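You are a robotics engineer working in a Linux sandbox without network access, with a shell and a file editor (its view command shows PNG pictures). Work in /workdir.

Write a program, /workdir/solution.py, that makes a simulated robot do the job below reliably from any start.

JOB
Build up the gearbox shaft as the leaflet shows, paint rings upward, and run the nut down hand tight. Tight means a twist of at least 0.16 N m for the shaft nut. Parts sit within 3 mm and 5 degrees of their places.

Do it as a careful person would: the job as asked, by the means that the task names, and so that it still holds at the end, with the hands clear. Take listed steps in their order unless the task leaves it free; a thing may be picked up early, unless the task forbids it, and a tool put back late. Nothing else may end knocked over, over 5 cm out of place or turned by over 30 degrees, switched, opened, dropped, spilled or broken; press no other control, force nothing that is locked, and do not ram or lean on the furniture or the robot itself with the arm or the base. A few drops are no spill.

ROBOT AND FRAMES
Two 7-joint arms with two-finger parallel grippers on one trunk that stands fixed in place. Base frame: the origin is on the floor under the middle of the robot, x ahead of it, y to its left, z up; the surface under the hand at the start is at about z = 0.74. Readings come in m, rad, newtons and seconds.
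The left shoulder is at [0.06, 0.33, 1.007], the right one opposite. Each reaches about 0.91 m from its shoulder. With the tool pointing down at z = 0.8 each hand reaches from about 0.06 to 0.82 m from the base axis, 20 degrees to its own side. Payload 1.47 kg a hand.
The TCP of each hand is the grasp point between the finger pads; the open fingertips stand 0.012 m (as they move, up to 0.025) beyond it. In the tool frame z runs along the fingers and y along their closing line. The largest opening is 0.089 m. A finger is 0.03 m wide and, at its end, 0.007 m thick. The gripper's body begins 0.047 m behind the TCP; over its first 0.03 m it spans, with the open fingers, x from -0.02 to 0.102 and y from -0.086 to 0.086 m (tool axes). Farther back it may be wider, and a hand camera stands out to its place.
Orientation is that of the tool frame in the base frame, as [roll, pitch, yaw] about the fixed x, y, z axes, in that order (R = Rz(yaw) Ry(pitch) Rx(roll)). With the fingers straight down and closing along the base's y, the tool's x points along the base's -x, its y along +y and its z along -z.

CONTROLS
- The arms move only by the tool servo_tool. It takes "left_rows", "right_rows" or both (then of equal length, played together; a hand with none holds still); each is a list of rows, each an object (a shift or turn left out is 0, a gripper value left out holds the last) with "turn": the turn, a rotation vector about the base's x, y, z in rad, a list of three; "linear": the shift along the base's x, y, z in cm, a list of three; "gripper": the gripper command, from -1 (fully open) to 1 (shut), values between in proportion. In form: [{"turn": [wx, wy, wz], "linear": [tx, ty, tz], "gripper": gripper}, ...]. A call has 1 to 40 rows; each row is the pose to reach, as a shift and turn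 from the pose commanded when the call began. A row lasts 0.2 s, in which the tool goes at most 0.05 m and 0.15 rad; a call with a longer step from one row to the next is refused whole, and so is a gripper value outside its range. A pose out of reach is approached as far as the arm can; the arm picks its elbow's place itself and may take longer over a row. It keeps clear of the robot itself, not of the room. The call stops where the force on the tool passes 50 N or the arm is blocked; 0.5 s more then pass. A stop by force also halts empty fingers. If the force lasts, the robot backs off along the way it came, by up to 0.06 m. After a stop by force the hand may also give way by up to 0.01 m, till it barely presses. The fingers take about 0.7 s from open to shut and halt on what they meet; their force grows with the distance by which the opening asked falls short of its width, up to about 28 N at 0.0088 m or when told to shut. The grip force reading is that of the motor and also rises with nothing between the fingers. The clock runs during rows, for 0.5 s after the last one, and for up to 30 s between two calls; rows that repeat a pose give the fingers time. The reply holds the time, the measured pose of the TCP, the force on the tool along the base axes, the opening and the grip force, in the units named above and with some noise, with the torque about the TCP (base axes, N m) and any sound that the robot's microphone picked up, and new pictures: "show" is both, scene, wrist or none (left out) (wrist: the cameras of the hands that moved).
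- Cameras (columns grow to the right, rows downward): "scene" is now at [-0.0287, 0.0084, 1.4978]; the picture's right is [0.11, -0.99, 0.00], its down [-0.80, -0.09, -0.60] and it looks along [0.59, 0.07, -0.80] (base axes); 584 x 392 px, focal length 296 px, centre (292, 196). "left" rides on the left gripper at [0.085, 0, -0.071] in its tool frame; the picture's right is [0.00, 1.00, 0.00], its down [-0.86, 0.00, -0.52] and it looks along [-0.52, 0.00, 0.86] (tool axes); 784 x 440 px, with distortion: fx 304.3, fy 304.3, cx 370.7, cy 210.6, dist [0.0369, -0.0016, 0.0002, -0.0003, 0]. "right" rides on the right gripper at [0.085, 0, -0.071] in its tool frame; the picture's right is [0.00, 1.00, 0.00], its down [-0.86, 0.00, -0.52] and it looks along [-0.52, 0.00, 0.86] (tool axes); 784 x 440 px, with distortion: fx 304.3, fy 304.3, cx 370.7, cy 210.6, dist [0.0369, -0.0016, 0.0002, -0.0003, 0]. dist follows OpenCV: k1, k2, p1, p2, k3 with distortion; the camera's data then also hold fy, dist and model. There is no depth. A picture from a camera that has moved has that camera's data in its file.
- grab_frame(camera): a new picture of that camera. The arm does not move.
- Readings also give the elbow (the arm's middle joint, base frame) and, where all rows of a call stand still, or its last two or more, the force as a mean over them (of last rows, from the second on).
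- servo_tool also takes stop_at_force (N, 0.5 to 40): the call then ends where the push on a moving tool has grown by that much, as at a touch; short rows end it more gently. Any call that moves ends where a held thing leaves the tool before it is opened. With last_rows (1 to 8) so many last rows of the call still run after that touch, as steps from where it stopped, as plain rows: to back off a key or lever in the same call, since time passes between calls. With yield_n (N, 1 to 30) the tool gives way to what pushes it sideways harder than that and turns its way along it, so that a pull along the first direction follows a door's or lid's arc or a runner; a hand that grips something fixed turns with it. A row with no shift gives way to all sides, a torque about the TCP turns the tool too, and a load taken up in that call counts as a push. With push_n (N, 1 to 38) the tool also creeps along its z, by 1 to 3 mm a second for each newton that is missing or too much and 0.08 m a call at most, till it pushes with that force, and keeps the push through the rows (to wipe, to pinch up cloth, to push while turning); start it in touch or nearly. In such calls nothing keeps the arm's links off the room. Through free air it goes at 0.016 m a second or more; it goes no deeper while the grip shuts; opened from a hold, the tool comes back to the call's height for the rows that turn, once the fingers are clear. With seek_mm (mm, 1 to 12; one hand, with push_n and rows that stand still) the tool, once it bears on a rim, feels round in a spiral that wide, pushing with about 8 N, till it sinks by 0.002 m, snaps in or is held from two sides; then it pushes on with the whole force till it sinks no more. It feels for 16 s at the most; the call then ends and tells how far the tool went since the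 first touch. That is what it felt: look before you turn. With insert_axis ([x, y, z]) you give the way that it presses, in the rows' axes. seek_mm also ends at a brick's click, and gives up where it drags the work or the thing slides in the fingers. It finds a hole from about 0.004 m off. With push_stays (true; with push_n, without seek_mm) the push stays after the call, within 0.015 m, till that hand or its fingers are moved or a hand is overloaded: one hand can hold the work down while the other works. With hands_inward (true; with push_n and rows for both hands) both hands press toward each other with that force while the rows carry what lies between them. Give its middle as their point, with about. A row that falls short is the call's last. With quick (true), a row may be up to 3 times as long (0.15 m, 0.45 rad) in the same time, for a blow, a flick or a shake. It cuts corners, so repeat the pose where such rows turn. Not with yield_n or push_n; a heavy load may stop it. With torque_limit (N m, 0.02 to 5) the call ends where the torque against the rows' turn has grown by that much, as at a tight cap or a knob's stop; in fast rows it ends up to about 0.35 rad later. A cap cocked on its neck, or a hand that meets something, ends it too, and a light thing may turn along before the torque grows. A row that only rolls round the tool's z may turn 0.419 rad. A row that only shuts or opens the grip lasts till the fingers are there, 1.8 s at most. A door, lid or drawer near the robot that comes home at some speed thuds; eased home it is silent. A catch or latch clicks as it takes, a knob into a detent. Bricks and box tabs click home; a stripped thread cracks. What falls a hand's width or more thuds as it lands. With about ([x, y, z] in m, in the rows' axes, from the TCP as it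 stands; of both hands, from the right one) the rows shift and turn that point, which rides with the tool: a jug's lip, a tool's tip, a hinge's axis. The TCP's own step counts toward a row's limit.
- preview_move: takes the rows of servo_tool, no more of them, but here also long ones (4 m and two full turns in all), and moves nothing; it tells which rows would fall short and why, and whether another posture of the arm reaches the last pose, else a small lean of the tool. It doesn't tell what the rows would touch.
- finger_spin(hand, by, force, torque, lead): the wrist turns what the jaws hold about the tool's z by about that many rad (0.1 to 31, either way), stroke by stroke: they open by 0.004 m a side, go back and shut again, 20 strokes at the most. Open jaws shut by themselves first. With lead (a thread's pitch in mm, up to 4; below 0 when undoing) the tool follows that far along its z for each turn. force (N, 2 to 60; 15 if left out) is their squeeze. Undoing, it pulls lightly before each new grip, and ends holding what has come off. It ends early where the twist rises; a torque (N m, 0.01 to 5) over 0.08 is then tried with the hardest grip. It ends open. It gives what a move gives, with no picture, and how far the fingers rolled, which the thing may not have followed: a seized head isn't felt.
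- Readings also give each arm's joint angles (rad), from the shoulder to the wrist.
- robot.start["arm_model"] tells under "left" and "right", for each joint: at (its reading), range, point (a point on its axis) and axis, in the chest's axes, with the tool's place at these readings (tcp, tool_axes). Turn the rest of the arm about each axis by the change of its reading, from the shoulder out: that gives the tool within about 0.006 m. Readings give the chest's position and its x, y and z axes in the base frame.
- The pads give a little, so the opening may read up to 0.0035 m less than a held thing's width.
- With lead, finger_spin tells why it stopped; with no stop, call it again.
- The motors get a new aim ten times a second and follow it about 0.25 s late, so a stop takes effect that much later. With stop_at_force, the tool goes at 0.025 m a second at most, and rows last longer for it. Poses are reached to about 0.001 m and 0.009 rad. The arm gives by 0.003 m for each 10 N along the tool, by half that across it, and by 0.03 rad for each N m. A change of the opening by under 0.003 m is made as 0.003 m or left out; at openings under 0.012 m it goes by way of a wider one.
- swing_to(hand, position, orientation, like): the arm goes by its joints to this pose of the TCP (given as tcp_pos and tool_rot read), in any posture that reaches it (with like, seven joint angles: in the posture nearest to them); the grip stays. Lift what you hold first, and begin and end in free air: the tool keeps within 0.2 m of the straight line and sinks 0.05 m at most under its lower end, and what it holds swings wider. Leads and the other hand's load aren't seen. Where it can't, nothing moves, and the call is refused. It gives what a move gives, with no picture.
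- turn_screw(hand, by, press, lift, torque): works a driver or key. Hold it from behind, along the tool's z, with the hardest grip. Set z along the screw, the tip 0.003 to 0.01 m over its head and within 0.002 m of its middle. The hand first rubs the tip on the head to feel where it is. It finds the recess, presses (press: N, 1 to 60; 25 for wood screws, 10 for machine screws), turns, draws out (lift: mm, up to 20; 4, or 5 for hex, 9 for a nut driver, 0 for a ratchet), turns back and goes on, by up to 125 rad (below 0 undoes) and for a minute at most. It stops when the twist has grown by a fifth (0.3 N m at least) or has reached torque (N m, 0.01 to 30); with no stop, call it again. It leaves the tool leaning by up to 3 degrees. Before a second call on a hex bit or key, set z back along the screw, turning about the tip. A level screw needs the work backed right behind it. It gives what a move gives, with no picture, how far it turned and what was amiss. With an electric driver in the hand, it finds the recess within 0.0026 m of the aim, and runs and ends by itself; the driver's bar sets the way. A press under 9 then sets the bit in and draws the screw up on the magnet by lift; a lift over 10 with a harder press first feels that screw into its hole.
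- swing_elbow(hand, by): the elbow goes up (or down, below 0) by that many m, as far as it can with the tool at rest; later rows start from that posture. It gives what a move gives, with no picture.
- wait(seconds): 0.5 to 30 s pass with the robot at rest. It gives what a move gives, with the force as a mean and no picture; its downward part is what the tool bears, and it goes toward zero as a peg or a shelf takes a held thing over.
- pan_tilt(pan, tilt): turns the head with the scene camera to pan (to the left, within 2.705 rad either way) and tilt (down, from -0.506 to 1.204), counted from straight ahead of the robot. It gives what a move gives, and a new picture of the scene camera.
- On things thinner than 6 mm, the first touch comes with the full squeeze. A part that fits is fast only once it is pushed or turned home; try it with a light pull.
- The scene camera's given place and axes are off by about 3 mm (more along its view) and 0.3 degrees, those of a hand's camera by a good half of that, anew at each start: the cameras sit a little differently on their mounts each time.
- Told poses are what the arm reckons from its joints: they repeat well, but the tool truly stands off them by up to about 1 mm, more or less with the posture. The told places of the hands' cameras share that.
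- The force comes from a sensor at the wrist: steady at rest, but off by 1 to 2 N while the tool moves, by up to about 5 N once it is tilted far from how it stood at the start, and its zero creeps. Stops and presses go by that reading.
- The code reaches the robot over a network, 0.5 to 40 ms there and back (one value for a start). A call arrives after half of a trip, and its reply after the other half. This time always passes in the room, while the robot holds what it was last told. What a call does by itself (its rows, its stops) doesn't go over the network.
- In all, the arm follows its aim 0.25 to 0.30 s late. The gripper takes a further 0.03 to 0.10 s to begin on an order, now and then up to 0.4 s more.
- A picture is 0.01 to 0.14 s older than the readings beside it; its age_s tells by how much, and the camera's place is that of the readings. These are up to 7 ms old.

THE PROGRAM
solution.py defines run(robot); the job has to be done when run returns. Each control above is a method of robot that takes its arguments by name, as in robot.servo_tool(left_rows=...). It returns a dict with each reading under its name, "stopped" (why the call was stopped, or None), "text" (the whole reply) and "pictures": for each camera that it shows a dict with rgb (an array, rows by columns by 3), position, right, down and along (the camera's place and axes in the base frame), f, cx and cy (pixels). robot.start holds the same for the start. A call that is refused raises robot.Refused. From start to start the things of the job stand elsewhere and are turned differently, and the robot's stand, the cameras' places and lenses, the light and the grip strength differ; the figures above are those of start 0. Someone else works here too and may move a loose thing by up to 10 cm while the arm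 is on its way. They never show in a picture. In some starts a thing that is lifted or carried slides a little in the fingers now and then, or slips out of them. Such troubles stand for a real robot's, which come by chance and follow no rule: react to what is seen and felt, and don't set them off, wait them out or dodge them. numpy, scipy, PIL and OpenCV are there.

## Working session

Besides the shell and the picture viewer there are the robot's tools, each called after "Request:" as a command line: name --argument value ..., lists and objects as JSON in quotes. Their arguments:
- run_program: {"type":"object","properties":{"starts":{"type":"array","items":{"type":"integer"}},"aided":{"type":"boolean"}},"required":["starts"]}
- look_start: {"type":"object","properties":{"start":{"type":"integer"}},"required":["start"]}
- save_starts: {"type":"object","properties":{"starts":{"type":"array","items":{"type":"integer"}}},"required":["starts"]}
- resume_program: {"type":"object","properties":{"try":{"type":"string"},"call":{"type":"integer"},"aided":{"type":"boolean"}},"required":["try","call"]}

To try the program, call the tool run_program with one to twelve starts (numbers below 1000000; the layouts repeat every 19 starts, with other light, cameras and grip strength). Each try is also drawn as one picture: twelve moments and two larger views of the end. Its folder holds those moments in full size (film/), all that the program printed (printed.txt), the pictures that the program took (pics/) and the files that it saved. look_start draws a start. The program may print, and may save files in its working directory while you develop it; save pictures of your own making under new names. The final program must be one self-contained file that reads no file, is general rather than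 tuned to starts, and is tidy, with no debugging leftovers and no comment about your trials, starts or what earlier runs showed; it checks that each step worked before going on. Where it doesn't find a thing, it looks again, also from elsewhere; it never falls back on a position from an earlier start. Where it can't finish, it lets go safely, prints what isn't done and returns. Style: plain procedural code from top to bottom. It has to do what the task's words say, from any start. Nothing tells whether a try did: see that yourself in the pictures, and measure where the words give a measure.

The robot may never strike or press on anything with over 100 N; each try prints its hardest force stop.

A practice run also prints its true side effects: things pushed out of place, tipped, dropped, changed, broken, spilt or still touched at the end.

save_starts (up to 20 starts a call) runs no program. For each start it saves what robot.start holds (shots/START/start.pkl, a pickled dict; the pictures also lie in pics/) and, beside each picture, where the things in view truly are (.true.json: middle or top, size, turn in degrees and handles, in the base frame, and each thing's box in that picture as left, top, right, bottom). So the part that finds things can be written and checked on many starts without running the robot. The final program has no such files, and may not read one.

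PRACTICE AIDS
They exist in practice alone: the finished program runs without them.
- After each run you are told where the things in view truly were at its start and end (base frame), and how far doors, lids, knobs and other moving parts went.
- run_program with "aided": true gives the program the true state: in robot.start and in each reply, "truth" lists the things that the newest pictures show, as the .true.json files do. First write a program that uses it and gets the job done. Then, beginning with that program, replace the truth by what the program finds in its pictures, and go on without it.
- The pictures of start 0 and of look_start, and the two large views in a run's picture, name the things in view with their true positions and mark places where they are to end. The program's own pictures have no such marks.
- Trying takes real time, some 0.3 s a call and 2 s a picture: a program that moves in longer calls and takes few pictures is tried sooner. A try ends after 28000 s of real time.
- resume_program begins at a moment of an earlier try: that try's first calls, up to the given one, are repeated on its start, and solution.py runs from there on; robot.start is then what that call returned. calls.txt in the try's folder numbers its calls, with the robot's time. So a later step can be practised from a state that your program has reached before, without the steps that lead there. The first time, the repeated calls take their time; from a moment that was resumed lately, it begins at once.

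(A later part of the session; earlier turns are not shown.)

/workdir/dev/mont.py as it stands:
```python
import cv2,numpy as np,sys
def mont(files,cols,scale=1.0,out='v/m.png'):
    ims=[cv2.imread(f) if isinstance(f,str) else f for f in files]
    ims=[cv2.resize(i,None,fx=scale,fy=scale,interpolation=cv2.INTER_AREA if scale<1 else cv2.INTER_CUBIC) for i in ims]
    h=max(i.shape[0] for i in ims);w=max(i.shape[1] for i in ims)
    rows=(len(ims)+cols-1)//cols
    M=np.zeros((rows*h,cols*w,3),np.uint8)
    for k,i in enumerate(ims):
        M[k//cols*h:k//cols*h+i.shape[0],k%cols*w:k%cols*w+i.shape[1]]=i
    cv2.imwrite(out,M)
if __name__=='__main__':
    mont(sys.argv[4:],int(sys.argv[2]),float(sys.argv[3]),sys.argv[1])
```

View /workdir/v/a.png

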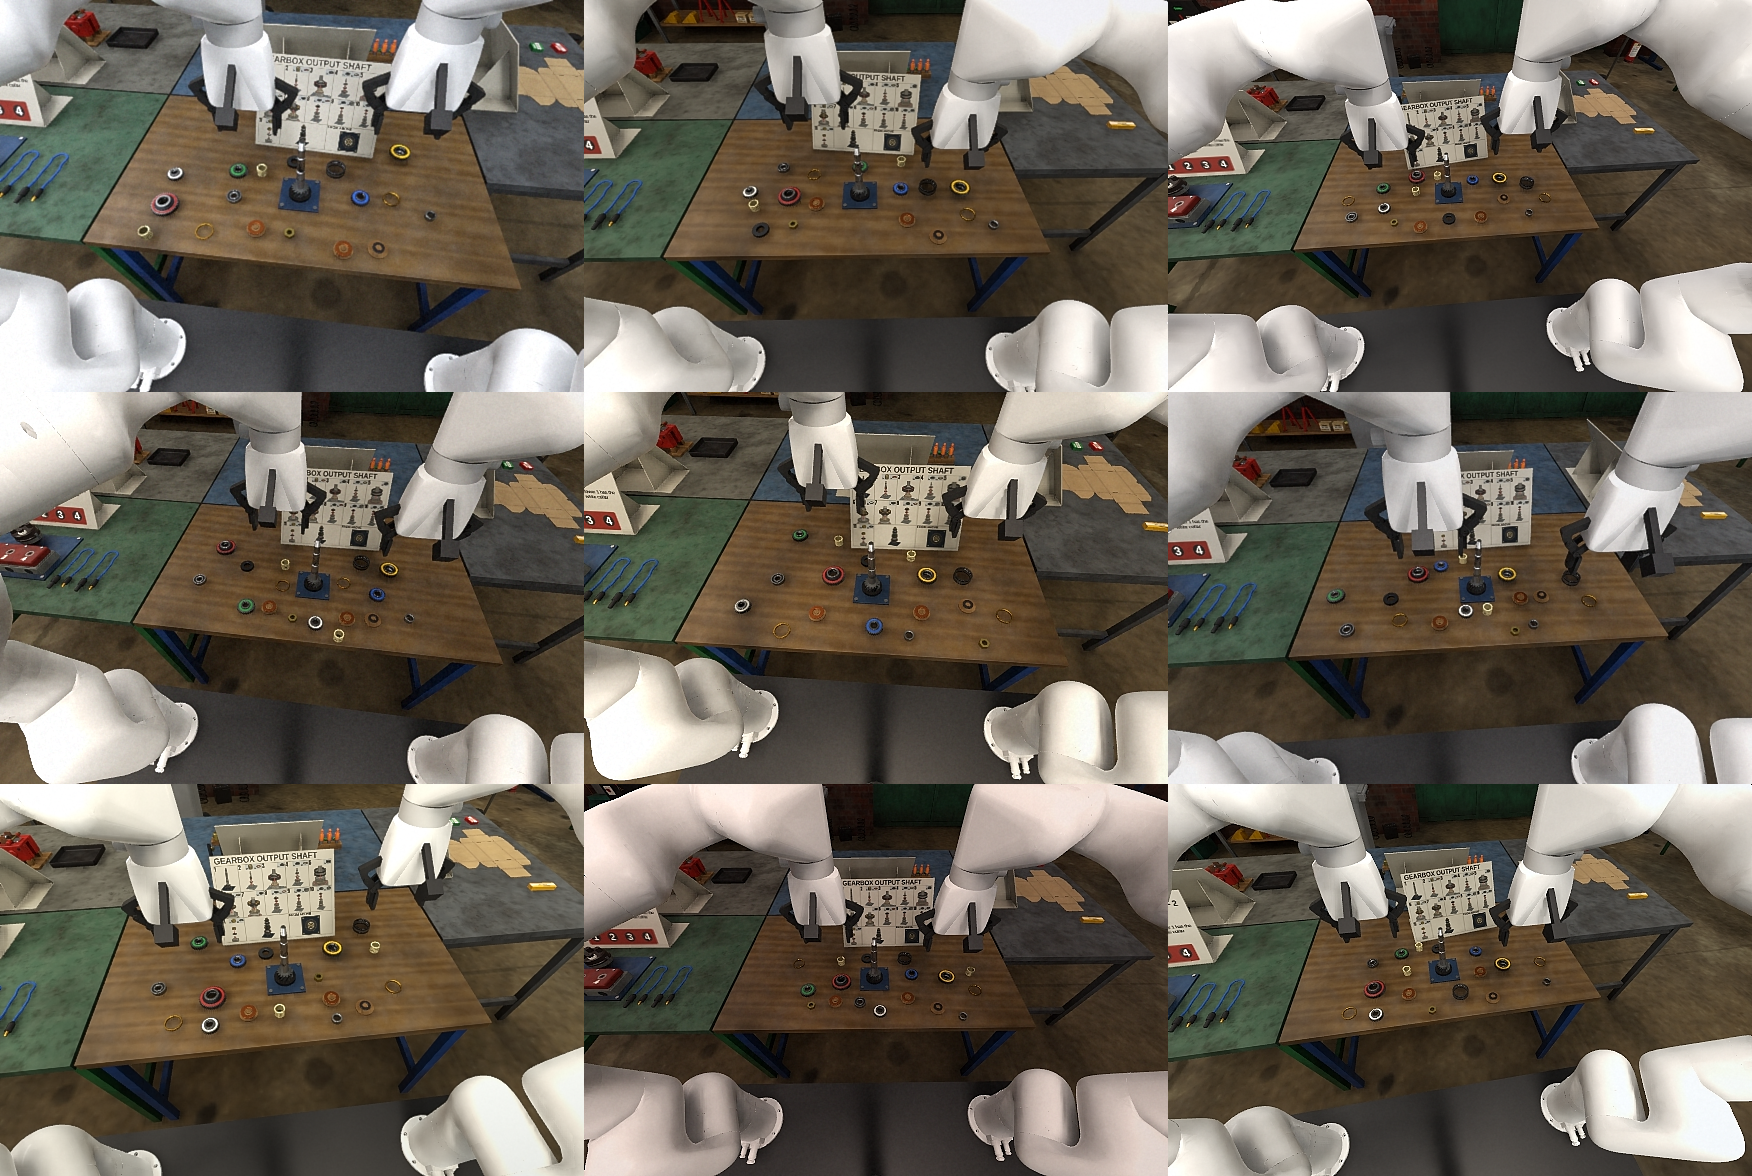

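View /workdir/v/b.png

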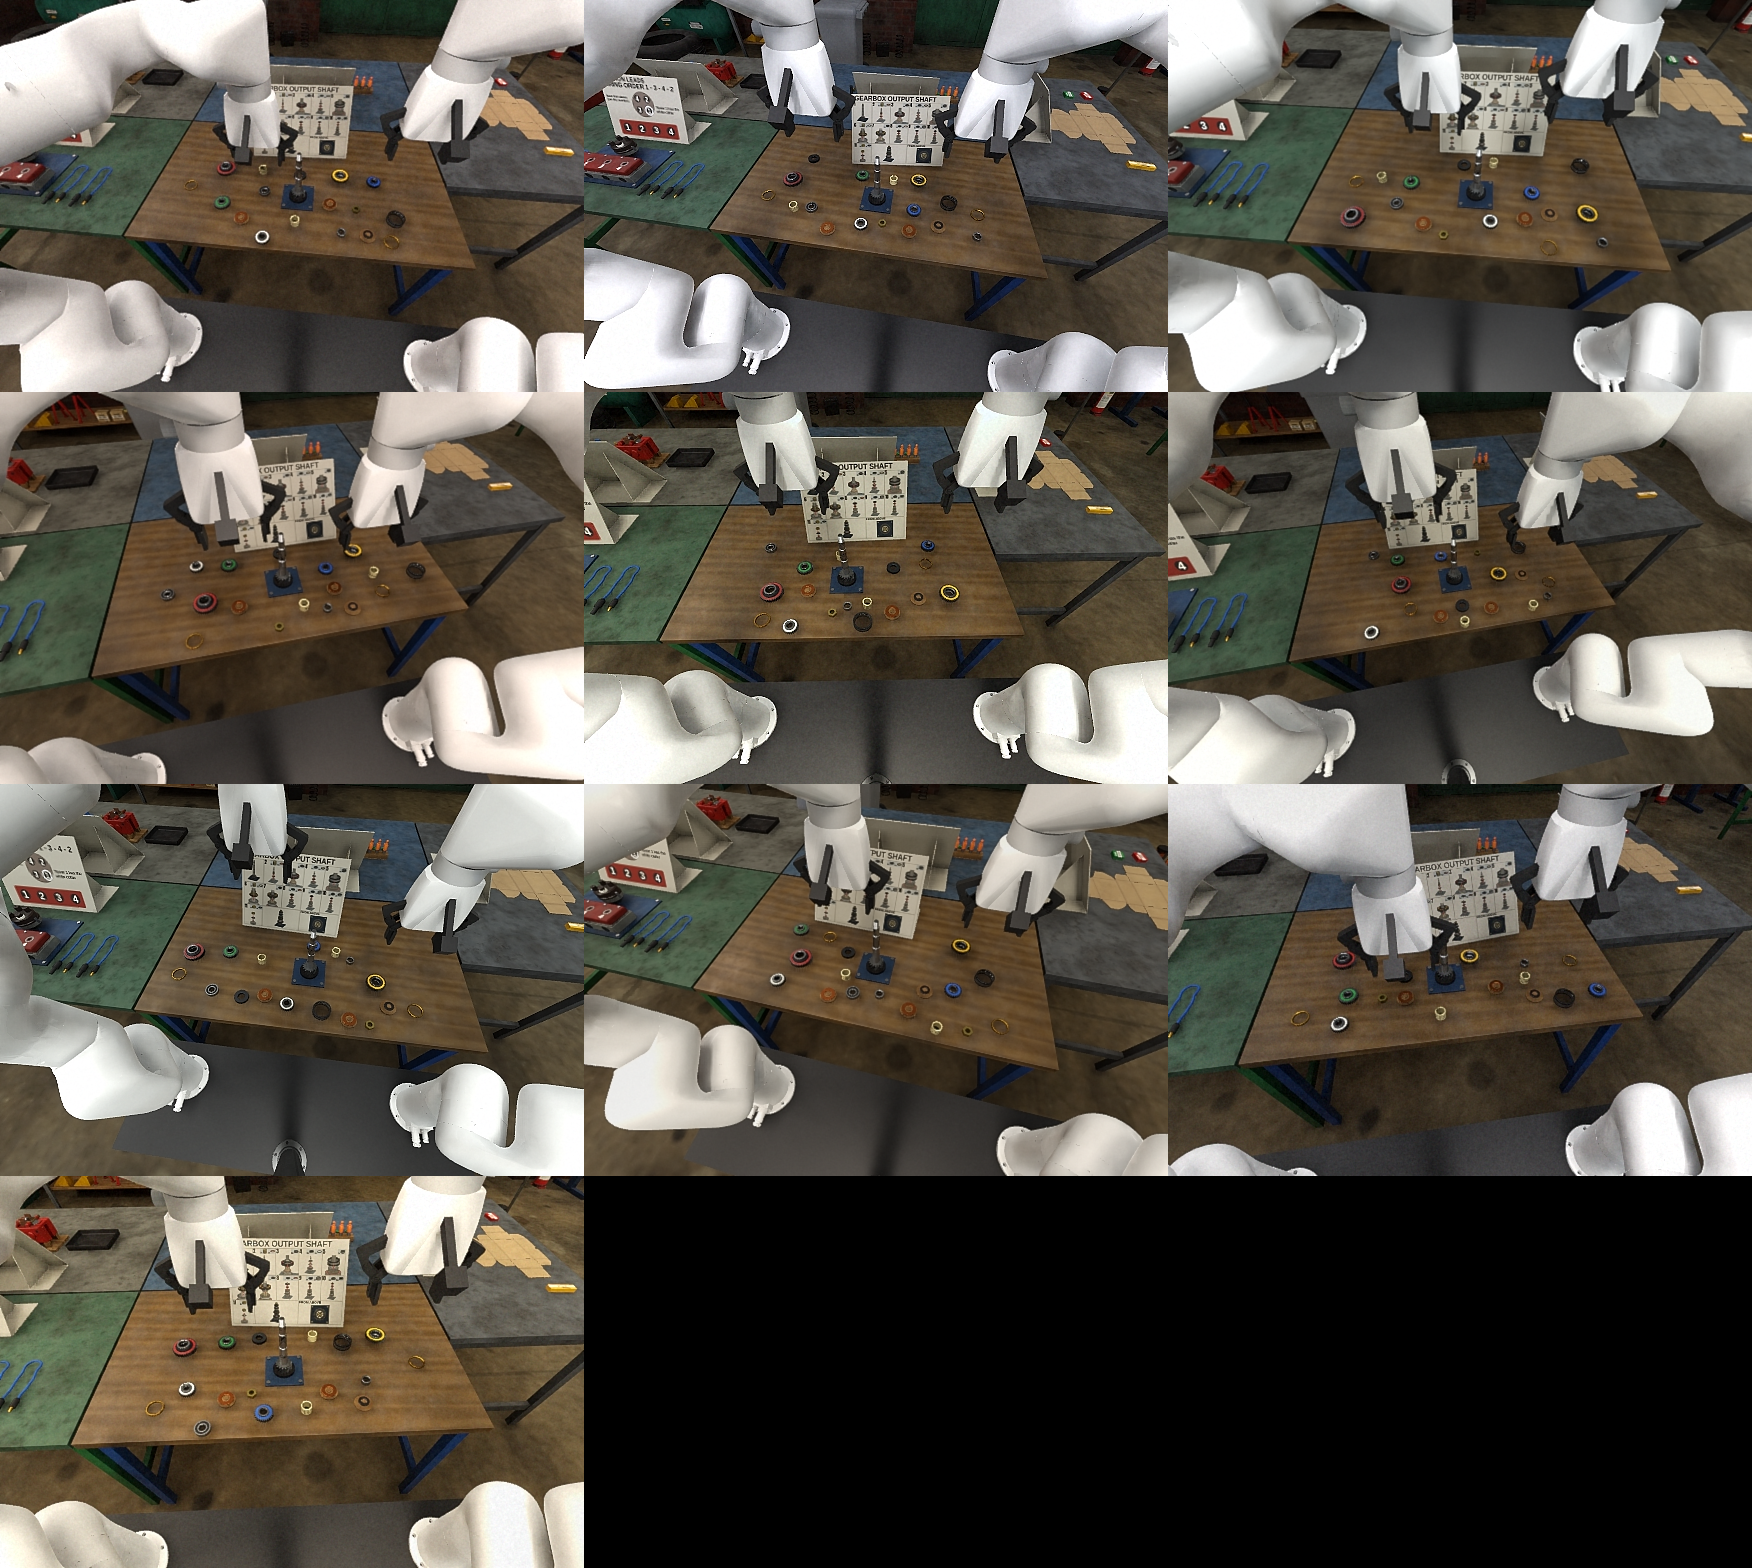

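```bash
cd /workdir; cat > dev/geo.py <<'E'
import numpy as np, cv2, json, pickle
def K(p): return np.array([[p['f'],0,p['cx']],[0,p.get('fy',p['f']),p['cy']],[0,0,1.]])
def Rm(p): return np.array([p['right'],p['down'],p['along']],float)
def ray(p,uv):
    uv=np.array(uv,float).reshape(-1,1,2)
    n=cv2.undistortPoints(uv,K(p),np.array(p.get('dist',[0]*5),float)).reshape(-1,2)
    return np.c_[n,np.ones(len(n))]@Rm(p)
def onz(p,uv,z):
    d=ray(p,uv);o=np.array(p['position'])
    return o+d*((z-o[2])/d[:,2:3])
def proj(p,P):
    P=np.array(P,float).reshape(-1,3)
    c=(P-np.array(p['position']))@Rm(p).T
    return cv2.projectPoints(c,np.zeros(3),np.zeros(3),K(p),np.array(p.get('dist',[0]*5),float))[0].reshape(-1,2)
def load(f):
    p=json.load(open(f.replace('.png','.json')));p['rgb']=cv2.imread(f)[:,:,::-1].copy()
    for k in ('position','right','down','along','dist'):
        if k in p: p[k]=np.array(p[k],float)
    return p
def tri(obs):
    A=np.zeros((3,3));b=np.zeros(3)
    for p,uv in obs:
        d=ray(p,uv)[0];d/=np.linalg.norm(d);M=np.eye(3)-np.outer(d,d);A+=M;b+=M@p['position']
    return np.linalg.solve(A,b)
E
cd dev; python3 - <<'E'
from geo import *
s=load('../shots/0/pics/000_scene.png');r=load('../shots/0/pics/000_right.png');l=load('../shots/0/pics/000_left.png')
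print(onz(s,[(255,151),(372,158),(299,196)],.74))
print(onz(r,[(345,264),(540,265)],.74),onz(l,[(417,280)],.74))
print(tri([(s,(302,143)),(r,(521,259)),(l,(299,279))]))
print(tri([(s,(376,62)),(r,(333,446))]))
import pickle
for i in range(19):
    d=pickle.load(open(f'../shots/{i}/start.pkl','rb'))
    print(i,d['left_tcp_pos'],d['right_tcp_pos'],d['chest position'],d['head pan, tilt'])
    for c in ['scene','left','right']:
        p=d['pictures'][c];print('    ',c,p['rgb'].shape,p['f'],p['cx'],p['cy'],p.get('dist'),p.get('model'),p['position']-(np.array(d[c+'_tcp_pos']) if c!='scene' else 0),p['along'])
E
```

```text
[[ 0.71917563  0.22874595  0.74      ]
 [ 0.73210782 -0.18898126  0.74      ]
 [ 0.53572901  0.05074492  0.74      ]]
[[ 0.72560479 -0.18764351  0.74      ]
 [ 0.72673808  0.23432605  0.74      ]] [[0.75480567 0.23395307 0.74      ]]
[0.52883136 0.04931006 0.96816258]
[ 1.0151717  -0.19073809  0.94691999]
0 [0.3675, 0.1336, 1.1585] [0.3687, -0.132, 1.1773] [-0.0, 0.0002, 1.007] [0.113, 0.93]
     scene (392, 584, 3) 295.7 292.0 196.0 None None [-0.0287  0.0084  1.4978] [ 0.5942  0.0683 -0.8014]
     left (440, 784, 3) 304.3 370.7 210.6 [ 0.0369 -0.0016  0.0002 -0.0003  0.    ] radial [-0.0844  0.0004  0.0694] [ 5.182e-01 -5.000e-04 -8.552e-01]
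     right (440, 784, 3) 304.3 370.7 210.6 [ 0.0369 -0.0016  0.0002 -0.0003  0.    ] radial [-0.0861  0.0004  0.0719] [ 0.5163 -0.     -0.8564]
1 [0.3779, 0.1026, 1.2118] [0.3604, -0.1529, 1.1317] [-0.0001, 0.0001, 1.007] [-0.016, 0.89]
     scene (392, 584, 3) 269.7 292.0 196.0 None None [-2.5900e-02 -1.2000e-03  1.5009e+00] [ 0.6297 -0.0093 -0.7767]
     left (440, 784, 3) 304.3 370.7 210.6 [ 0.0369 -0.0016  0.0002 -0.0003  0.    ] radial [-0.0845  0.0004  0.0695] [ 0.5166  0.0026 -0.8562]
     right (440, 784, 3) 304.3 370.7 210.6 [ 0.0369 -0.0016  0.0002 -0.0003  0.    ] radial [-0.0862  0.0002  0.0716] [ 0.5167  0.0017 -0.8561]
2 [0.3711, 0.1253, 1.171] [0.358, -0.1588, 1.2045] [0.0, -0.0001, 1.0069] [-0.082, 0.871]
     scene (392, 584, 3) 219.3 292.0 196.0 None None [-0.0252 -0.0063  1.5022] [ 0.6414 -0.0525 -0.7654]
     left (440, 784, 3) 304.3 370.7 210.6 [ 0.0369 -0.0016  0.0002 -0.0003  0.    ] radial [-0.0844  0.0005  0.0697] [ 0.5189 -0.002  -0.8548]
     right (440, 784, 3) 304.3 370.7 210.6 [ 0.0369 -0.0016  0.0002 -0.0003  0.    ] radial [-0.0862  0.0007  0.0715] [ 0.5188 -0.0011 -0.8549]
3 [0.3826, 0.082, 1.1777] [0.3515, -0.1725, 1.1666] [-0.0001, -0.0, 1.0069] [0.12, 0.908]
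     scene (392, 584, 3) 254.4 292.0 196.0 None None [-0.0274  0.0091  1.4994] [ 0.6111  0.0743 -0.7881]
     left (440, 784, 3) 304.3 370.7 210.6 [ 0.0369 -0.0016  0.0002 -0.0003  0.    ] radial [-0.0844  0.0006  0.0697] [ 0.5173 -0.0013 -0.8558]
     right (440, 784, 3) 304.3 370.7 210.6 [ 0.0369 -0.0016  0.0002 -0.0003  0.    ] radial [-0.0861  0.0004  0.0719] [ 0.5165 -0.0009 -0.8563]
4 [0.376, 0.1097, 1.1828] [0.352, -0.1713, 1.154] [-0.0, 0.0001, 1.0068] [0.066, 0.963]
     scene (392, 584, 3) 258.0 292.0 196.0 None None [-0.0303  0.0047  1.4953] [ 0.5687  0.0382 -0.8216]
     left (440, 784, 3) 304.3 370.7 210.6 [ 0.0369 -0.0016  0.0002 -0.0003  0.    ] radial [-0.0842  0.0003  0.0696] [ 0.5152 -0.     -0.857 ]
     right (440, 784, 3) 304.3 370.7 210.6 [ 0.0369 -0.0016  0.0002 -0.0003  0.    ] radial [-0.0861  0.0004  0.0717] [ 0.516   0.0012 -0.8566]
5 [0.3191, 0.0252, 1.2164] [0.2962, -0.2565, 1.1854] [0.0, 0.0, 1.0068] [-0.059, 0.85]
     scene (392, 584, 3) 271.4 292.0 196.0 None None [-0.0239 -0.0046  1.5039] [ 0.6588 -0.0383 -0.7514]
     left (440, 784, 3) 304.3 370.7 210.6 [ 0.0369 -0.0016  0.0002 -0.0003  0.    ] radial [-0.0841  0.0004  0.0696] [ 0.5157  0.001  -0.8568]
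     right (440, 784, 3) 304.3 370.7 210.6 [ 0.0369 -0.0016  0.0002 -0.0003  0.    ] radial [-0.0861  0.0004  0.0719] [ 0.5159  0.001  -0.8567]
6 [0.3705, 0.1267, 1.1534] [0.4258, -0.2605, 1.1567] [0.0001, 0.0, 1.007] [-0.11, 0.899]
     scene (392, 584, 3) 290.8 292.0 196.0 None None [-0.0268 -0.0083  1.5001] [ 0.6188 -0.0676 -0.7826]
     left (440, 784, 3) 304.3 370.7 210.6 [ 0.0369 -0.0016  0.0002 -0.0003  0.    ] radial [-0.0844  0.0002  0.0694] [ 0.5164  0.0011 -0.8563]
     right (440, 784, 3) 304.3 370.7 210.6 [ 0.0369 -0.0016  0.0002 -0.0003  0.    ] radial [-0.0863  0.0003  0.0716] [ 5.184e-01  4.000e-04 -8.552e-01]
7 [0.3769, 0.1065, 1.1612] [0.3528, -0.1701, 1.1542] [-0.0001, 0.0001, 1.0069] [-0.012, 0.897]
     scene (392, 584, 3) 224.5 292.0 196.0 None None [-2.6300e-02 -1.0000e-03  1.5002e+00] [ 0.6239 -0.0077 -0.7815]
     left (440, 784, 3) 304.3 370.7 210.6 [ 0.0369 -0.0016  0.0002 -0.0003  0.    ] radial [-0.0845  0.0004  0.0695] [ 0.5192  0.0029 -0.8547]
     right (440, 784, 3) 304.3 370.7 210.6 [ 0.0369 -0.0016  0.0002 -0.0003  0.    ] radial [-0.086   0.0005  0.0717] [ 0.5186  0.002  -0.855 ]
8 [0.3763, 0.1079, 1.1856] [0.3281, -0.2133, 1.1729] [0.0, 0.0001, 1.007] [-0.152, 0.887]
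     scene (392, 584, 3) 232.3 292.0 196.0 None None [-0.0267 -0.0116  1.501 ] [ 0.6242 -0.0956 -0.7754]
     left (440, 784, 3) 304.3 370.7 210.6 [ 0.0369 -0.0016  0.0002 -0.0003  0.    ] radial [-0.0844  0.0005  0.0697] [ 0.5169 -0.001  -0.856 ]
     right (440, 784, 3) 304.3 370.7 210.6 [ 0.0369 -0.0016  0.0002 -0.0003  0.    ] radial [-0.086   0.0002  0.0718] [ 5.167e-01 -6.000e-04 -8.562e-01]
9 [0.3707, 0.1262, 1.139] [0.3447, -0.1853, 1.2003] [-0.0001, -0.0, 1.0071] [0.108, 0.887]
     scene (392, 584, 3) 246.4 292.0 196.0 None None [-0.0262  0.0082  1.5011] [ 0.629   0.0683 -0.7744]
     left (440, 784, 3) 304.3 370.7 210.6 [ 0.0369 -0.0016  0.0002 -0.0003  0.    ] radial [-0.0843  0.0002  0.0699] [ 5.165e-01 -5.000e-04 -8.563e-01]
     right (440, 784, 3) 304.3 370.7 210.6 [ 0.0369 -0.0016  0.0002 -0.0003  0.    ] radial [-0.0863  0.0006  0.0713] [ 0.5173 -0.0012 -0.8558]
10 [0.3424, 0.1893, 1.2305] [0.372, -0.123, 1.1953] [-0.0002, -0.0002, 1.0071] [0.154, 0.874]
     scene (392, 584, 3) 237.0 292.0 196.0 None None [-0.026   0.0118  1.5019] [ 0.6334  0.0984 -0.7675]
     left (440, 784, 3) 304.3 370.7 210.6 [ 0.0369 -0.0016  0.0002 -0.0003  0.    ] radial [-0.0843  0.0004  0.0697] [ 5.172e-01 -5.000e-04 -8.558e-01]
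     right (440, 784, 3) 304.3 370.7 210.6 [ 0.0369 -0.0016  0.0002 -0.0003  0.    ] radial [-0.086   0.0003  0.0719] [ 0.5148  0.0047 -0.8573]
11 [0.3803, 0.0937, 1.1696] [0.3572, -0.1604, 1.227] [-0.0002, -0.0002, 1.0071] [0.079, 0.937]
     scene (392, 584, 3) 258.4 292.0 196.0 None None [-0.0288  0.0057  1.4972] [ 0.5896  0.0468 -0.8063]
     left (440, 784, 3) 304.3 370.7 210.6 [ 0.0369 -0.0016  0.0002 -0.0003  0.    ] radial [-0.0841  0.0005  0.0697] [ 5.169e-01 -2.000e-04 -8.560e-01]
     right (440, 784, 3) 304.3 370.7 210.6 [ 0.0369 -0.0016  0.0002 -0.0003  0.    ] radial [-0.086   0.0006  0.0719] [ 5.162e-01 -1.000e-04 -8.565e-01]
12 [0.3201, 0.0145, 1.2077] [0.3183, -0.2279, 1.1635] [-0.0, -0.0001, 1.0071] [-0.194, 0.911]
     scene (392, 584, 3) 266.4 292.0 196.0 None None [-0.0284 -0.0144  1.4993] [ 0.6022 -0.1177 -0.7896]
     left (440, 784, 3) 304.3 370.7 210.6 [ 0.0369 -0.0016  0.0002 -0.0003  0.    ] radial [-0.0842  0.0002  0.0693] [ 5.178e-01  2.000e-04 -8.555e-01]
     right (440, 784, 3) 304.3 370.7 210.6 [ 0.0369 -0.0016  0.0002 -0.0003  0.    ] radial [-0.0862  0.0005  0.0716] [ 0.5179  0.0011 -0.8554]
13 [0.3654, 0.1409, 1.2025] [0.3468, -0.1821, 1.216] [-0.0, -0.0001, 1.007] [-0.019, 0.956]
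     scene (392, 584, 3) 244.3 292.0 196.0 None None [-2.9700e-02 -1.4000e-03  1.4959e+00] [ 0.5765 -0.0105 -0.817 ]
     left (440, 784, 3) 304.3 370.7 210.6 [ 0.0369 -0.0016  0.0002 -0.0003  0.    ] radial [-0.0842  0.0002  0.0697] [ 5.174e-01 -3.000e-04 -8.557e-01]
     right (440, 784, 3) 304.3 370.7 210.6 [ 0.0369 -0.0016  0.0002 -0.0003  0.    ] radial [-0.086   0.0011  0.0718] [ 0.5156 -0.0047 -0.8568]
14 [0.3195, 0.0107, 1.2366] [0.3087, -0.2412, 1.1558] [0.0, 0.0, 1.0071] [-0.187, 0.958]
     scene (392, 584, 3) 226.4 292.0 196.0 None None [-0.031  -0.0135  1.4958] [ 0.5656 -0.1067 -0.8177]
     left (440, 784, 3) 304.3 370.7 210.6 [ 0.0369 -0.0016  0.0002 -0.0003  0.    ] radial [-0.0842  0.0008  0.0696] [ 0.517  -0.0012 -0.8559]
     right (440, 784, 3) 304.3 370.7 210.6 [ 0.0369 -0.0016  0.0002 -0.0003  0.    ] radial [-0.086   0.0006  0.0718] [ 5.159e-01  6.000e-04 -8.567e-01]
15 [0.3742, 0.1156, 1.2245] [0.3328, -0.2064, 1.129] [-0.0, 0.0002, 1.0069] [0.122, 1.002]
     scene (392, 584, 3) 233.4 292.0 196.0 None None [-0.033   0.0085  1.4926] [ 0.5345  0.0661 -0.8426]
     left (440, 784, 3) 304.3 370.7 210.6 [ 0.0369 -0.0016  0.0002 -0.0003  0.    ] radial [-0.0853  0.0004  0.0687] [ 0.5172  0.0017 -0.8559]
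     right (440, 784, 3) 304.3 370.7 210.6 [ 0.0369 -0.0016  0.0002 -0.0003  0.    ] radial [-0.086   0.0006  0.0715] [ 0.5174  0.001  -0.8558]
16 [0.3528, 0.1703, 1.1741] [0.3748, -0.1127, 1.1616] [-0.0002, 0.0003, 1.0071] [0.236, 0.958]
     scene (392, 584, 3) 257.9 292.0 196.0 None None [-0.0318  0.0169  1.4958] [ 0.5591  0.1346 -0.8181]
     left (440, 784, 3) 304.3 370.7 210.6 [ 0.0369 -0.0016  0.0002 -0.0003  0.    ] radial [-0.0841  0.0004  0.0695] [ 5.165e-01 -8.000e-04 -8.563e-01]
     right (440, 784, 3) 304.3 370.7 210.6 [ 0.0369 -0.0016  0.0002 -0.0003  0.    ] radial [-0.0865  0.0004  0.0716] [ 0.5187  0.0024 -0.855 ]
17 [0.319, 0.0372, 1.1544] [0.3271, -0.2158, 1.2201] [0.0, -0.0002, 1.0071] [-0.136, 0.862]
     scene (392, 584, 3) 292.4 292.0 196.0 None None [-0.0252 -0.0105  1.5029] [ 0.6445 -0.0877 -0.7596]
     left (440, 784, 3) 304.3 370.7 210.6 [ 0.0369 -0.0016  0.0002 -0.0003  0.    ] radial [-0.0848  0.0002  0.0695] [ 0.5196 -0.0023 -0.8544]
     right (440, 784, 3) 304.3 370.7 210.6 [ 0.0369 -0.0016  0.0002 -0.0003  0.    ] radial [-0.0862  0.0003  0.0716] [ 0.5165 -0.0019 -0.8562]
18 [0.3786, 0.0994, 1.1865] [0.3412, -0.1916, 1.2246] [0.0002, -0.0001, 1.007] [-0.035, 0.899]
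     scene (392, 584, 3) 292.3 292.0 196.0 None None [-0.0265 -0.0027  1.5   ] [ 0.6216 -0.0219 -0.7831]
     left (440, 784, 3) 304.3 370.7 210.6 [ 0.0369 -0.0016  0.0002 -0.0003  0.    ] radial [-0.0844  0.0003  0.0695] [ 0.5169 -0.001  -0.8561]
     right (440, 784, 3) 304.3 370.7 210.6 [ 0.0369 -0.0016  0.0002 -0.0003  0.    ] radial [-0.0861  0.0004  0.0719] [ 5.17e-01  8.00e-04 -8.56e-01]
```

```bash
cd /workdir/dev; python3 - <<'E'
from geo import *
s=load('../shots/0/pics/000_scene.png');r=load('../shots/0/pics/000_right.png');l=load('../shots/0/pics/000_left.png')
print(tri([(s,(255,151)),(r,(540,265)),(l,(417,280))]))
print(tri([(s,(372,158)),(r,(345,264))]))
E
cd ..; python3 dev/mont.py v/a.png 1 2 shots/0/pics/000_scene.png shots/0/pics/000_right.png
```

```text
[0.72266737 0.22841225 0.75152944]
[ 0.71011013 -0.18455266  0.75994556]
```

View /workdir/v/a.png

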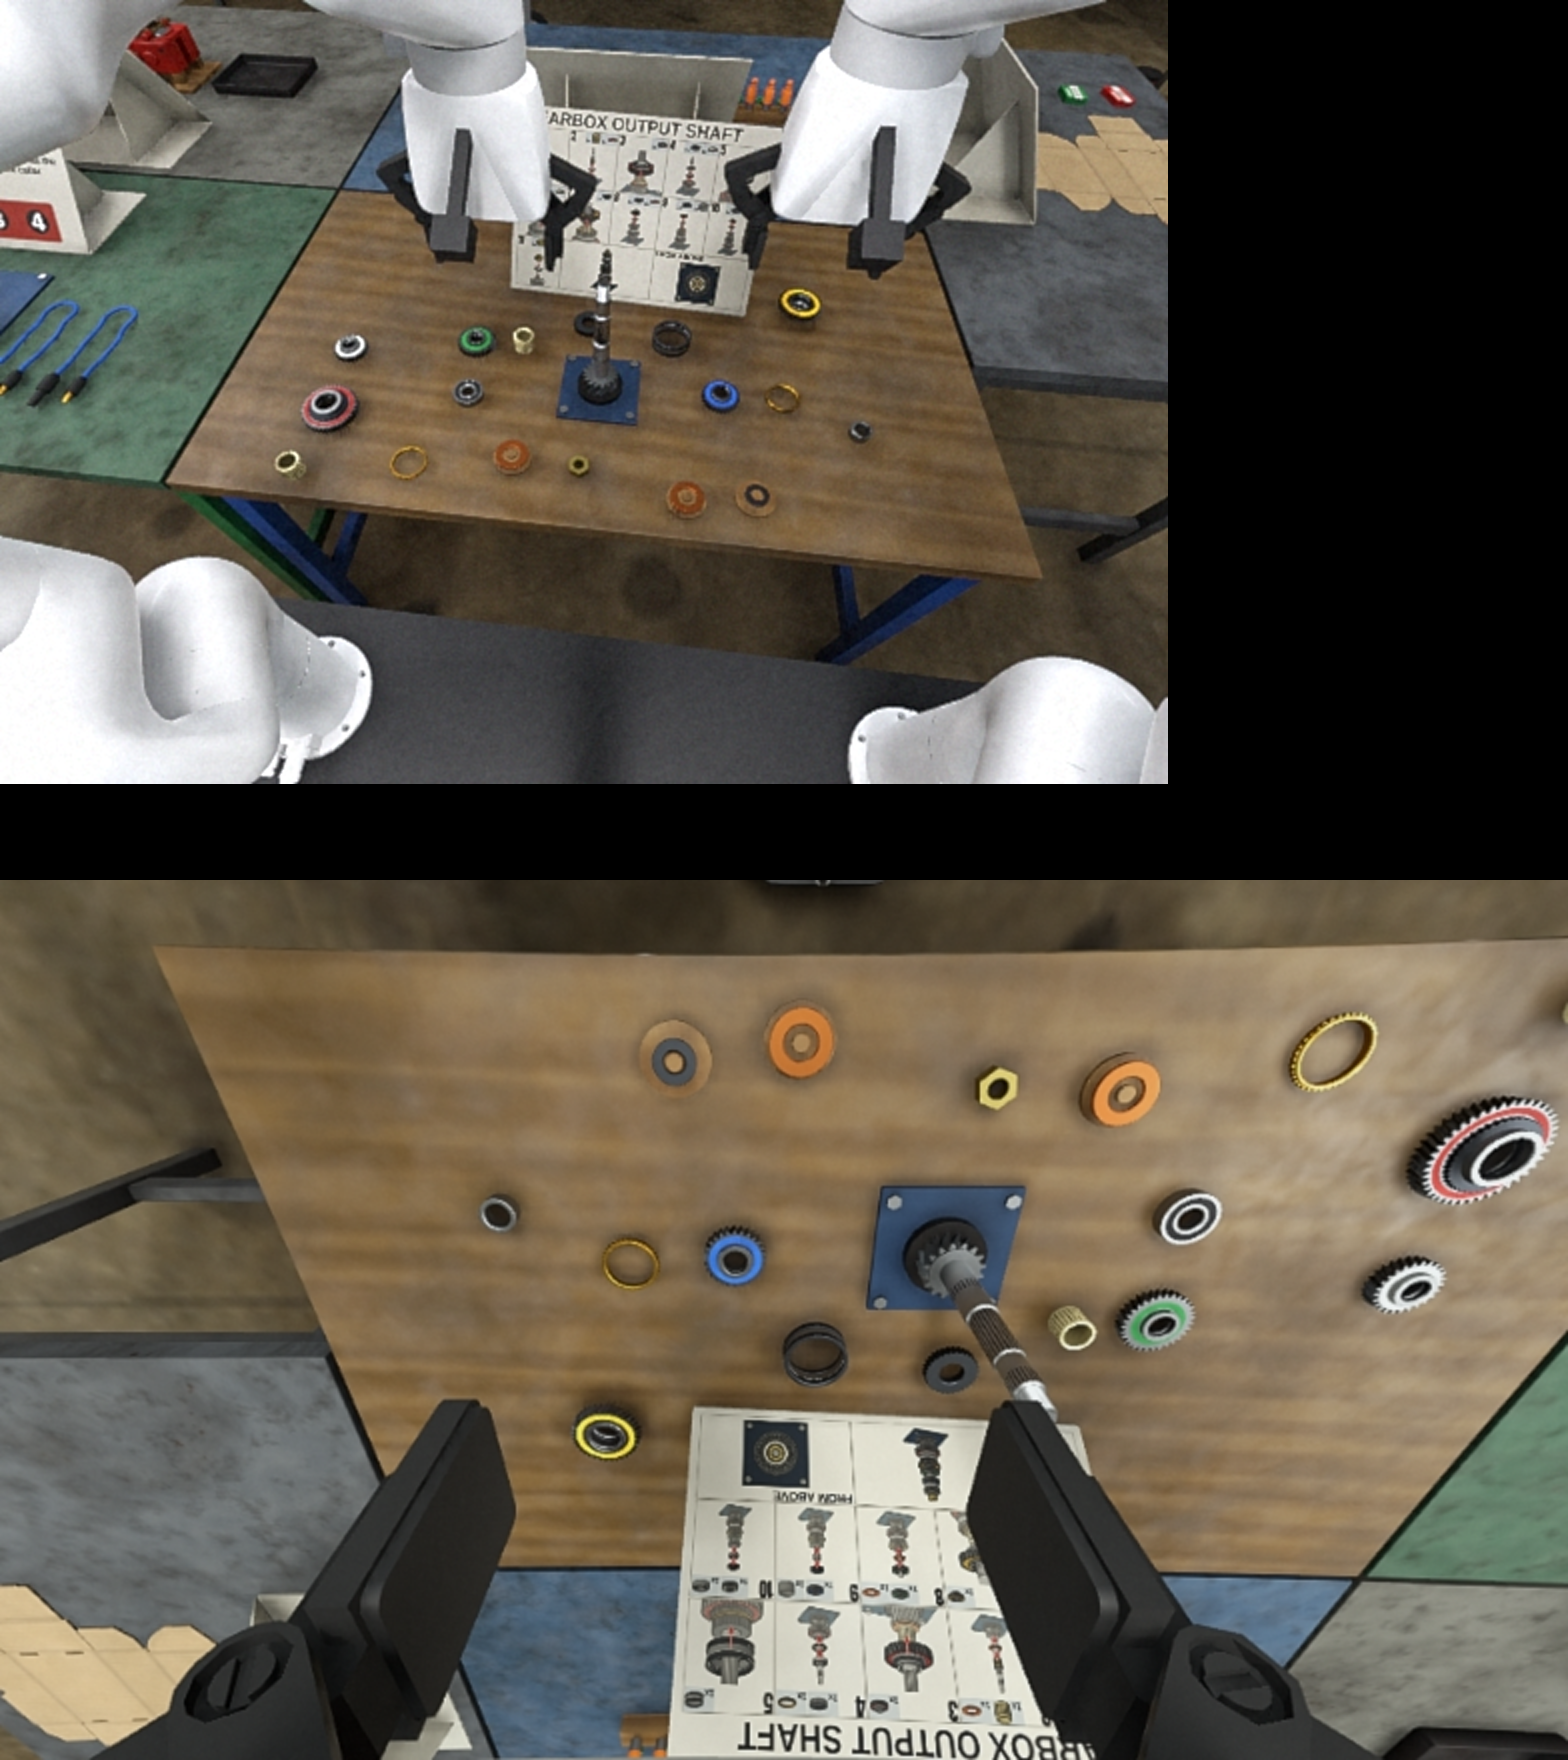

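```bash
cd /workdir/dev; python3 - <<'E'
from geo import *
s=load('../shots/0/pics/000_scene.png');r=load('../shots/0/pics/000_right.png');l=load('../shots/0/pics/000_left.png')
print(tri([(s,(369,67)),(r,(374,430))]))
print(tri([(s,(348,141)),(r,(388,286))]))
E
cat > base.py <<'E'
import numpy as np, cv2, time, pickle
from scipy.spatial.transform import Rotation as Rot
DOWN = np.array([[-1.,0,0],[0,1,0],[0,0,-1]])
S = {}
def tool(yaw=0., tilt=0.):
    return Rot.from_rotvec([0,0,yaw]).as_matrix() @ Rot.from_rotvec([0,-tilt,0]).as_matrix() @ DOWN
def init(robot):
    S['r']=robot.start
    for h in ('left','right'):
        S[h]=[np.array(robot.start[h+'_tcp_pos']),Rot.from_euler('xyz',robot.start[h+'_tool_rot']).as_matrix()]
def meas(h):
    r=S['r'];return np.array(r[h+'_tcp_pos']),Rot.from_euler('xyz',r[h+'_tool_rot']).as_matrix()
def move(robot,h,p=None,R=None,grip=None,step=.04,astep=.13,hold=0,**kw):
    p0,R0=meas(h)
    p=p0 if p is None else np.array(p,float);R=R0 if R is None else R
    d=p-p0;w=Rot.from_matrix(R@R0.T).as_rotvec()
    n=int(max(1,np.ceil(np.linalg.norm(d)/step),np.ceil(np.linalg.norm(w)/astep)))
    rows=[dict(linear=list(map(float,d*100*k/n)),turn=list(map(float,w*k/n))) for k in list(range(1,n+1))+[n]*hold]
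    if grip is not None: rows[0]['gripper']=grip
    S['r']=robot.servo_tool(**{h+'_rows':rows},**kw)
    return S['r']
def rep(h,tag=''):
    r=S['r'];print(tag,'t',r['clock'],r[h+'_tcp_pos'],r[h+'_tool_rot'],'F',r[h+'_wrist_force'],'T',r[h+'_torque'],'w',r[h+'_grip_width'],r[h+'_gripper_force'],r['stopped'])
E
cat base.py > ../solution.py; cat >> ../solution.py <<'E'
def run(robot):
    init(robot)
    r=move(robot,'left',[.37,.35,1.15]);print(r['text']);print(r.keys())
    R=tool(0,.45)
    off=R@np.array([.085,0,-.071])
    move(robot,'right',[.6,-.1,1.15],R)
    for c in [(.72,-.1,1.13),(.72,.02,1.13),(.72,.14,1.13),(.67,.14,1.05),(.67,.02,1.05),(.67,-.1,1.05)]:
        r=move(robot,'right',np.array(c)-off,R,show='wrist',hold=1);rep('right',c)
    print(r['text'])
    move(robot,'right',[.6,-.2,1.15],tool())
E
```

```text
[ 0.86211715 -0.12788415  0.99887038]
[ 0.73082592 -0.09553638  0.80617927]
```

```bash
cd /workdir/dev; cat base.py > ../solution.py; cat >> ../solution.py <<'E'
def run(robot):
    init(robot)
    r=move(robot,'left',[.37,.35,1.15]);print(r['text']);print(r.keys())
    R=tool(0,.45)
    off=R@np.array([.085,0,-.071])
    move(robot,'right',[.6,-.1,1.15],R)
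    for c in [(.71,-.1,1.05),(.71,.02,1.05),(.71,.14,1.05),(.67,.14,.98),(.67,.02,.98),(.67,-.1,.98),(.63,-.1,.91),(.63,.02,.91),(.63,.14,.91)]:
        r=move(robot,'right',np.array(c)-off,R,show='wrist',hold=1);rep('right',c)
    print(r['text'])
    move(robot,'right',[.72,.14,1.1],R)
    move(robot,'right',[.6,-.2,1.15],tool())
E
```

```text
(no output)
```

Request:
run_program --starts '[0]' --aided true

```text
start 0: the program ran to its end; ended at 21 s after 13 calls; force stops 0; side effects: none; picture: runs/003_start0/film.png
truly, at the start (base frame, m): thrust washer middle [0.395, 0.165, 0.754], turned -109.0 degrees; needle bearing middle [0.613, 0.185, 0.754], turned 88.0 degrees; red-ringed gear middle [0.446, 0.458, 0.754], turned -111.0 degrees; brass synchro ring middle [0.55, -0.237, 0.744], turned -159.0 degrees; synchro hub middle [0.671, 0.082, 0.746], turned -112.0 degrees; shift sleeve middle [0.648, -0.059, 0.752], turned 21.0 degrees; brass synchro ring middle [0.369, 0.312, 0.744], turned -5.0 degrees; needle bearing middle [0.339, 0.474, 0.754], turned 13.0 degrees; yellow-ringed gear middle [0.748, -0.279, 0.754], turned -67.0 degrees; thrust washer middle [0.356, -0.088, 0.754], turned -84.0 degrees; green-ringed gear middle [0.608, 0.265, 0.749], turned -108.0 degrees; spacer tube middle [0.497, -0.346, 0.748], turned -123.0 degrees; blue-ringed gear middle [0.54, -0.139, 0.749], turned -92.0 degrees; ball bearing middle [0.5, 0.254, 0.747], turned -162.0 degrees; white-ringed gear middle [0.569, 0.47, 0.749], turned 53.0 degrees; dark lock washer middle [0.37, -0.185, 0.754], turned -95.0 degrees
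truly, at the end (base frame, m): thrust washer middle [0.395, 0.165, 0.754], turned -109.0 degrees; needle bearing middle [0.613, 0.185, 0.754], turned 88.0 degrees; red-ringed gear middle [0.446, 0.458, 0.754], turned -111.0 degrees; brass synchro ring middle [0.55, -0.237, 0.744], turned -159.0 degrees; synchro hub middle [0.671, 0.082, 0.746], turned -112.0 degrees; shift sleeve middle [0.648, -0.059, 0.752], turned 21.0 degrees; brass synchro ring middle [0.369, 0.312, 0.744], turned -5.0 degrees; needle bearing middle [0.339, 0.474, 0.754], turned 13.0 degrees; yellow-ringed gear middle [0.748, -0.279, 0.754], turned -67.0 degrees; thrust washer middle [0.356, -0.088, 0.754], turned -84.0 degrees; green-ringed gear middle [0.608, 0.265, 0.749], turned -108.0 degrees; spacer tube middle [0.497, -0.346, 0.748], turned -123.0 degrees; blue-ringed gear middle [0.54, -0.139, 0.749], turned -92.0 degrees; ball bearing middle [0.5, 0.254, 0.747], turned -162.0 degrees; white-ringed gear middle [0.569, 0.47, 0.749], turned 53.0 degrees; dark lock washer middle [0.37, -0.185, 0.754], turned -95.0 degrees
torque', 'left_grip_width', 'left_gripper_force', 'left_joint angles', 'left_elbow', 'right_tcp_pos', 'right_tool_rot', 'right_wrist_force', 'right_torque', 'right_grip_width', 'right_gripper_force', 'right_joint angles', 'right_elbow', "left joints allow a turn about the tool's z of", 'chest position', 'chest axes', 'head pan, tilt', 'truth', 'pictures'])
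(0.71, -0.1, 1.05) t 6.5 [0.8115, -0.1013, 1.0249] [-3.14, 0.45, -3.14] F [0.2, 0.1, -0.6] T [-0.03, 0.0, -0.01] w 0.0887 0.1 None
(0.71, 0.02, 1.05) t 8.1 [0.8108, -0.0962, 1.0255] [3.14, 0.456, -3.14] F [-0.1, -0.2, -0.1] T [0.02, -0.02, 0.01] w 0.0887 0.1 None
(0.71, 0.14, 1.05) t 8.8 [0.8103, -0.0916, 1.0244] [3.14, 0.457, -3.14] F [-0.1, -0.1, -0.1] T [0.01, -0.01, 0.01] w 0.0887 0.1 None
(0.67, 0.14, 0.98) t 9.6 [0.8053, -0.0713, 1.0179] [3.138, 0.461, 3.14] F [0.3, -0.1, 0.2] T [0.02, 0.05, 0.02] w 0.0887 0.0 None
(0.67, 0.02, 0.98) t 11.3 [0.777, 0.0209, 0.9524] [3.14, 0.45, 3.14] F [0.0, 0.0, -0.1] T [-0.01, 0.0, 0.0] w 0.0887 0.0 None
(0.67, -0.1, 0.98) t 12.9 [0.7771, -0.1001, 0.9531] [3.138, 0.45, 3.14] F [-0.3, -0.3, 0.0] T [0.01, -0.03, 0.02] w 0.0887 0.2 None
(0.63, -0.1, 0.91) t 14.3 [0.7372, -0.0998, 0.8829] [3.14, 0.45, 3.14] F [-0.2, 0.1, 0.3] T [-0.03, 0.0, -0.01] w 0.0887 0.0 None
(0.63, 0.02, 0.91) t 15.7 [0.7375, 0.0196, 0.8827] [-3.136, 0.448, -3.136] F [-0.1, -0.2, -0.3] T [0.01, -0.03, 0.01] w 0.0887 0.0 None
(0.63, 0.14, 0.91) t 17.0 [0.7366, 0.1037, 0.8814] [-3.138, 0.448, -3.136] F [0.0, -0.2, -0.5] T [-0.01, -0.02, 0.0] w 0.0887 0.2 None
clock: 17.0
left_tcp_pos: [0.37, 0.35, 1.1501]
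left_tool_rot: [-3.141, 0.001, -3.142]
left_wrist_force: [-0.1, 0.1, 0.1]
left_torque: [-0.01, -0.01, 0.0]
left_grip_width: 0.0887
left_gripper_force: 0.1
left_joint angles: [0.833, -0.665, -0.543, 1.977, -0.332, 1.744, -2.812]
left_elbow: [-0.0179, 0.4559, 1.265]
right_tcp_pos: [0.7366, 0.1037, 0.8814]
right_tool_rot: [-3.138, 0.448, -3.136]
right_wrist_force: [0.0, -0.2, -0.5]
right_torque: [-0.01, -0.02, 0.0]
right_grip_width: 0.0887
right_gripper_force: 0.2
right_joint angles: [0.686, 1.29, -0.246, 0.4, -0.04, 1.101, -2.473]
right_elbow: [0.297, -0.1518, 1.039]
right hand out of reach, approached as far as the arm can: row 3 (row 3: the arm is stretched; short by 0.006 m and 0.0 rad)
right joints allow a turn about the tool's z of: [5.585, -0.524]
chest position: [-0.0, 0.0002, 1.007]
chest axes: [[1.0, 0.0001, -0.0001], [-0.0001, 1.0, 0.0], [0.0001, 0.0, 1.0]]
head pan, tilt: [0.113, 0.93]
```

```bash
cd /workdir; ls runs/003_start0 runs/003_start0/pics; cat runs/003_start0/calls.txt | cut -c1-200; python3 - <<'E'
import cv2,glob,sys
sys.path.insert(0,'dev')
from mont import mont
f=sorted(glob.glob('runs/003_start0/pics/*right.png'))
print(f)
im=[cv2.imread(x)[::-1,::-1] for x in f]
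mont([im[i] for i in (1,4,5,6,7,9)],2,1.2,'v/a.png')
E
```

```text
runs/003_start0:
calls.txt
film
film.png
pics
printed.txt
solution.py

runs/003_start0/pics:
000_left.json
000_left.png
000_right.json
000_right.png
000_scene.json
000_scene.png
003_right.json
003_right.png
005_right.json
005_right.png
006_right.json
006_right.png
007_right.json
007_right.png
008_right.json
008_right.png
009_right.json
009_right.png
011_right.json
011_right.png
012_right.json
012_right.png
013_right.json
013_right.png
1 1.8 s servo_tool
2 4.4 s servo_tool
3 6.5 s servo_tool
4 8.1 s servo_tool
5 8.8 s servo_tool
6 9.6 s servo_tool
7 11.3 s servo_tool
8 12.9 s servo_tool
9 14.3 s servo_tool
10 15.7 s servo_tool
11 17.0 s servo_tool
12 17.9 s servo_tool
13 21.0 s servo_tool
['runs/003_start0/pics/000_right.png', 'runs/003_start0/pics/003_right.png', 'runs/003_start0/pics/005_right.png', 'runs/003_start0/pics/006_right.png', 'runs/003_start0/pics/007_right.png', 'runs/003_start0/pics/008_right.png', 'runs/003_start0/pics/009_right.png', 'runs/003_start0/pics/011_right.png', 'runs/003_start0/pics/012_right.png', 'runs/003_start0/pics/013_right.png']
```

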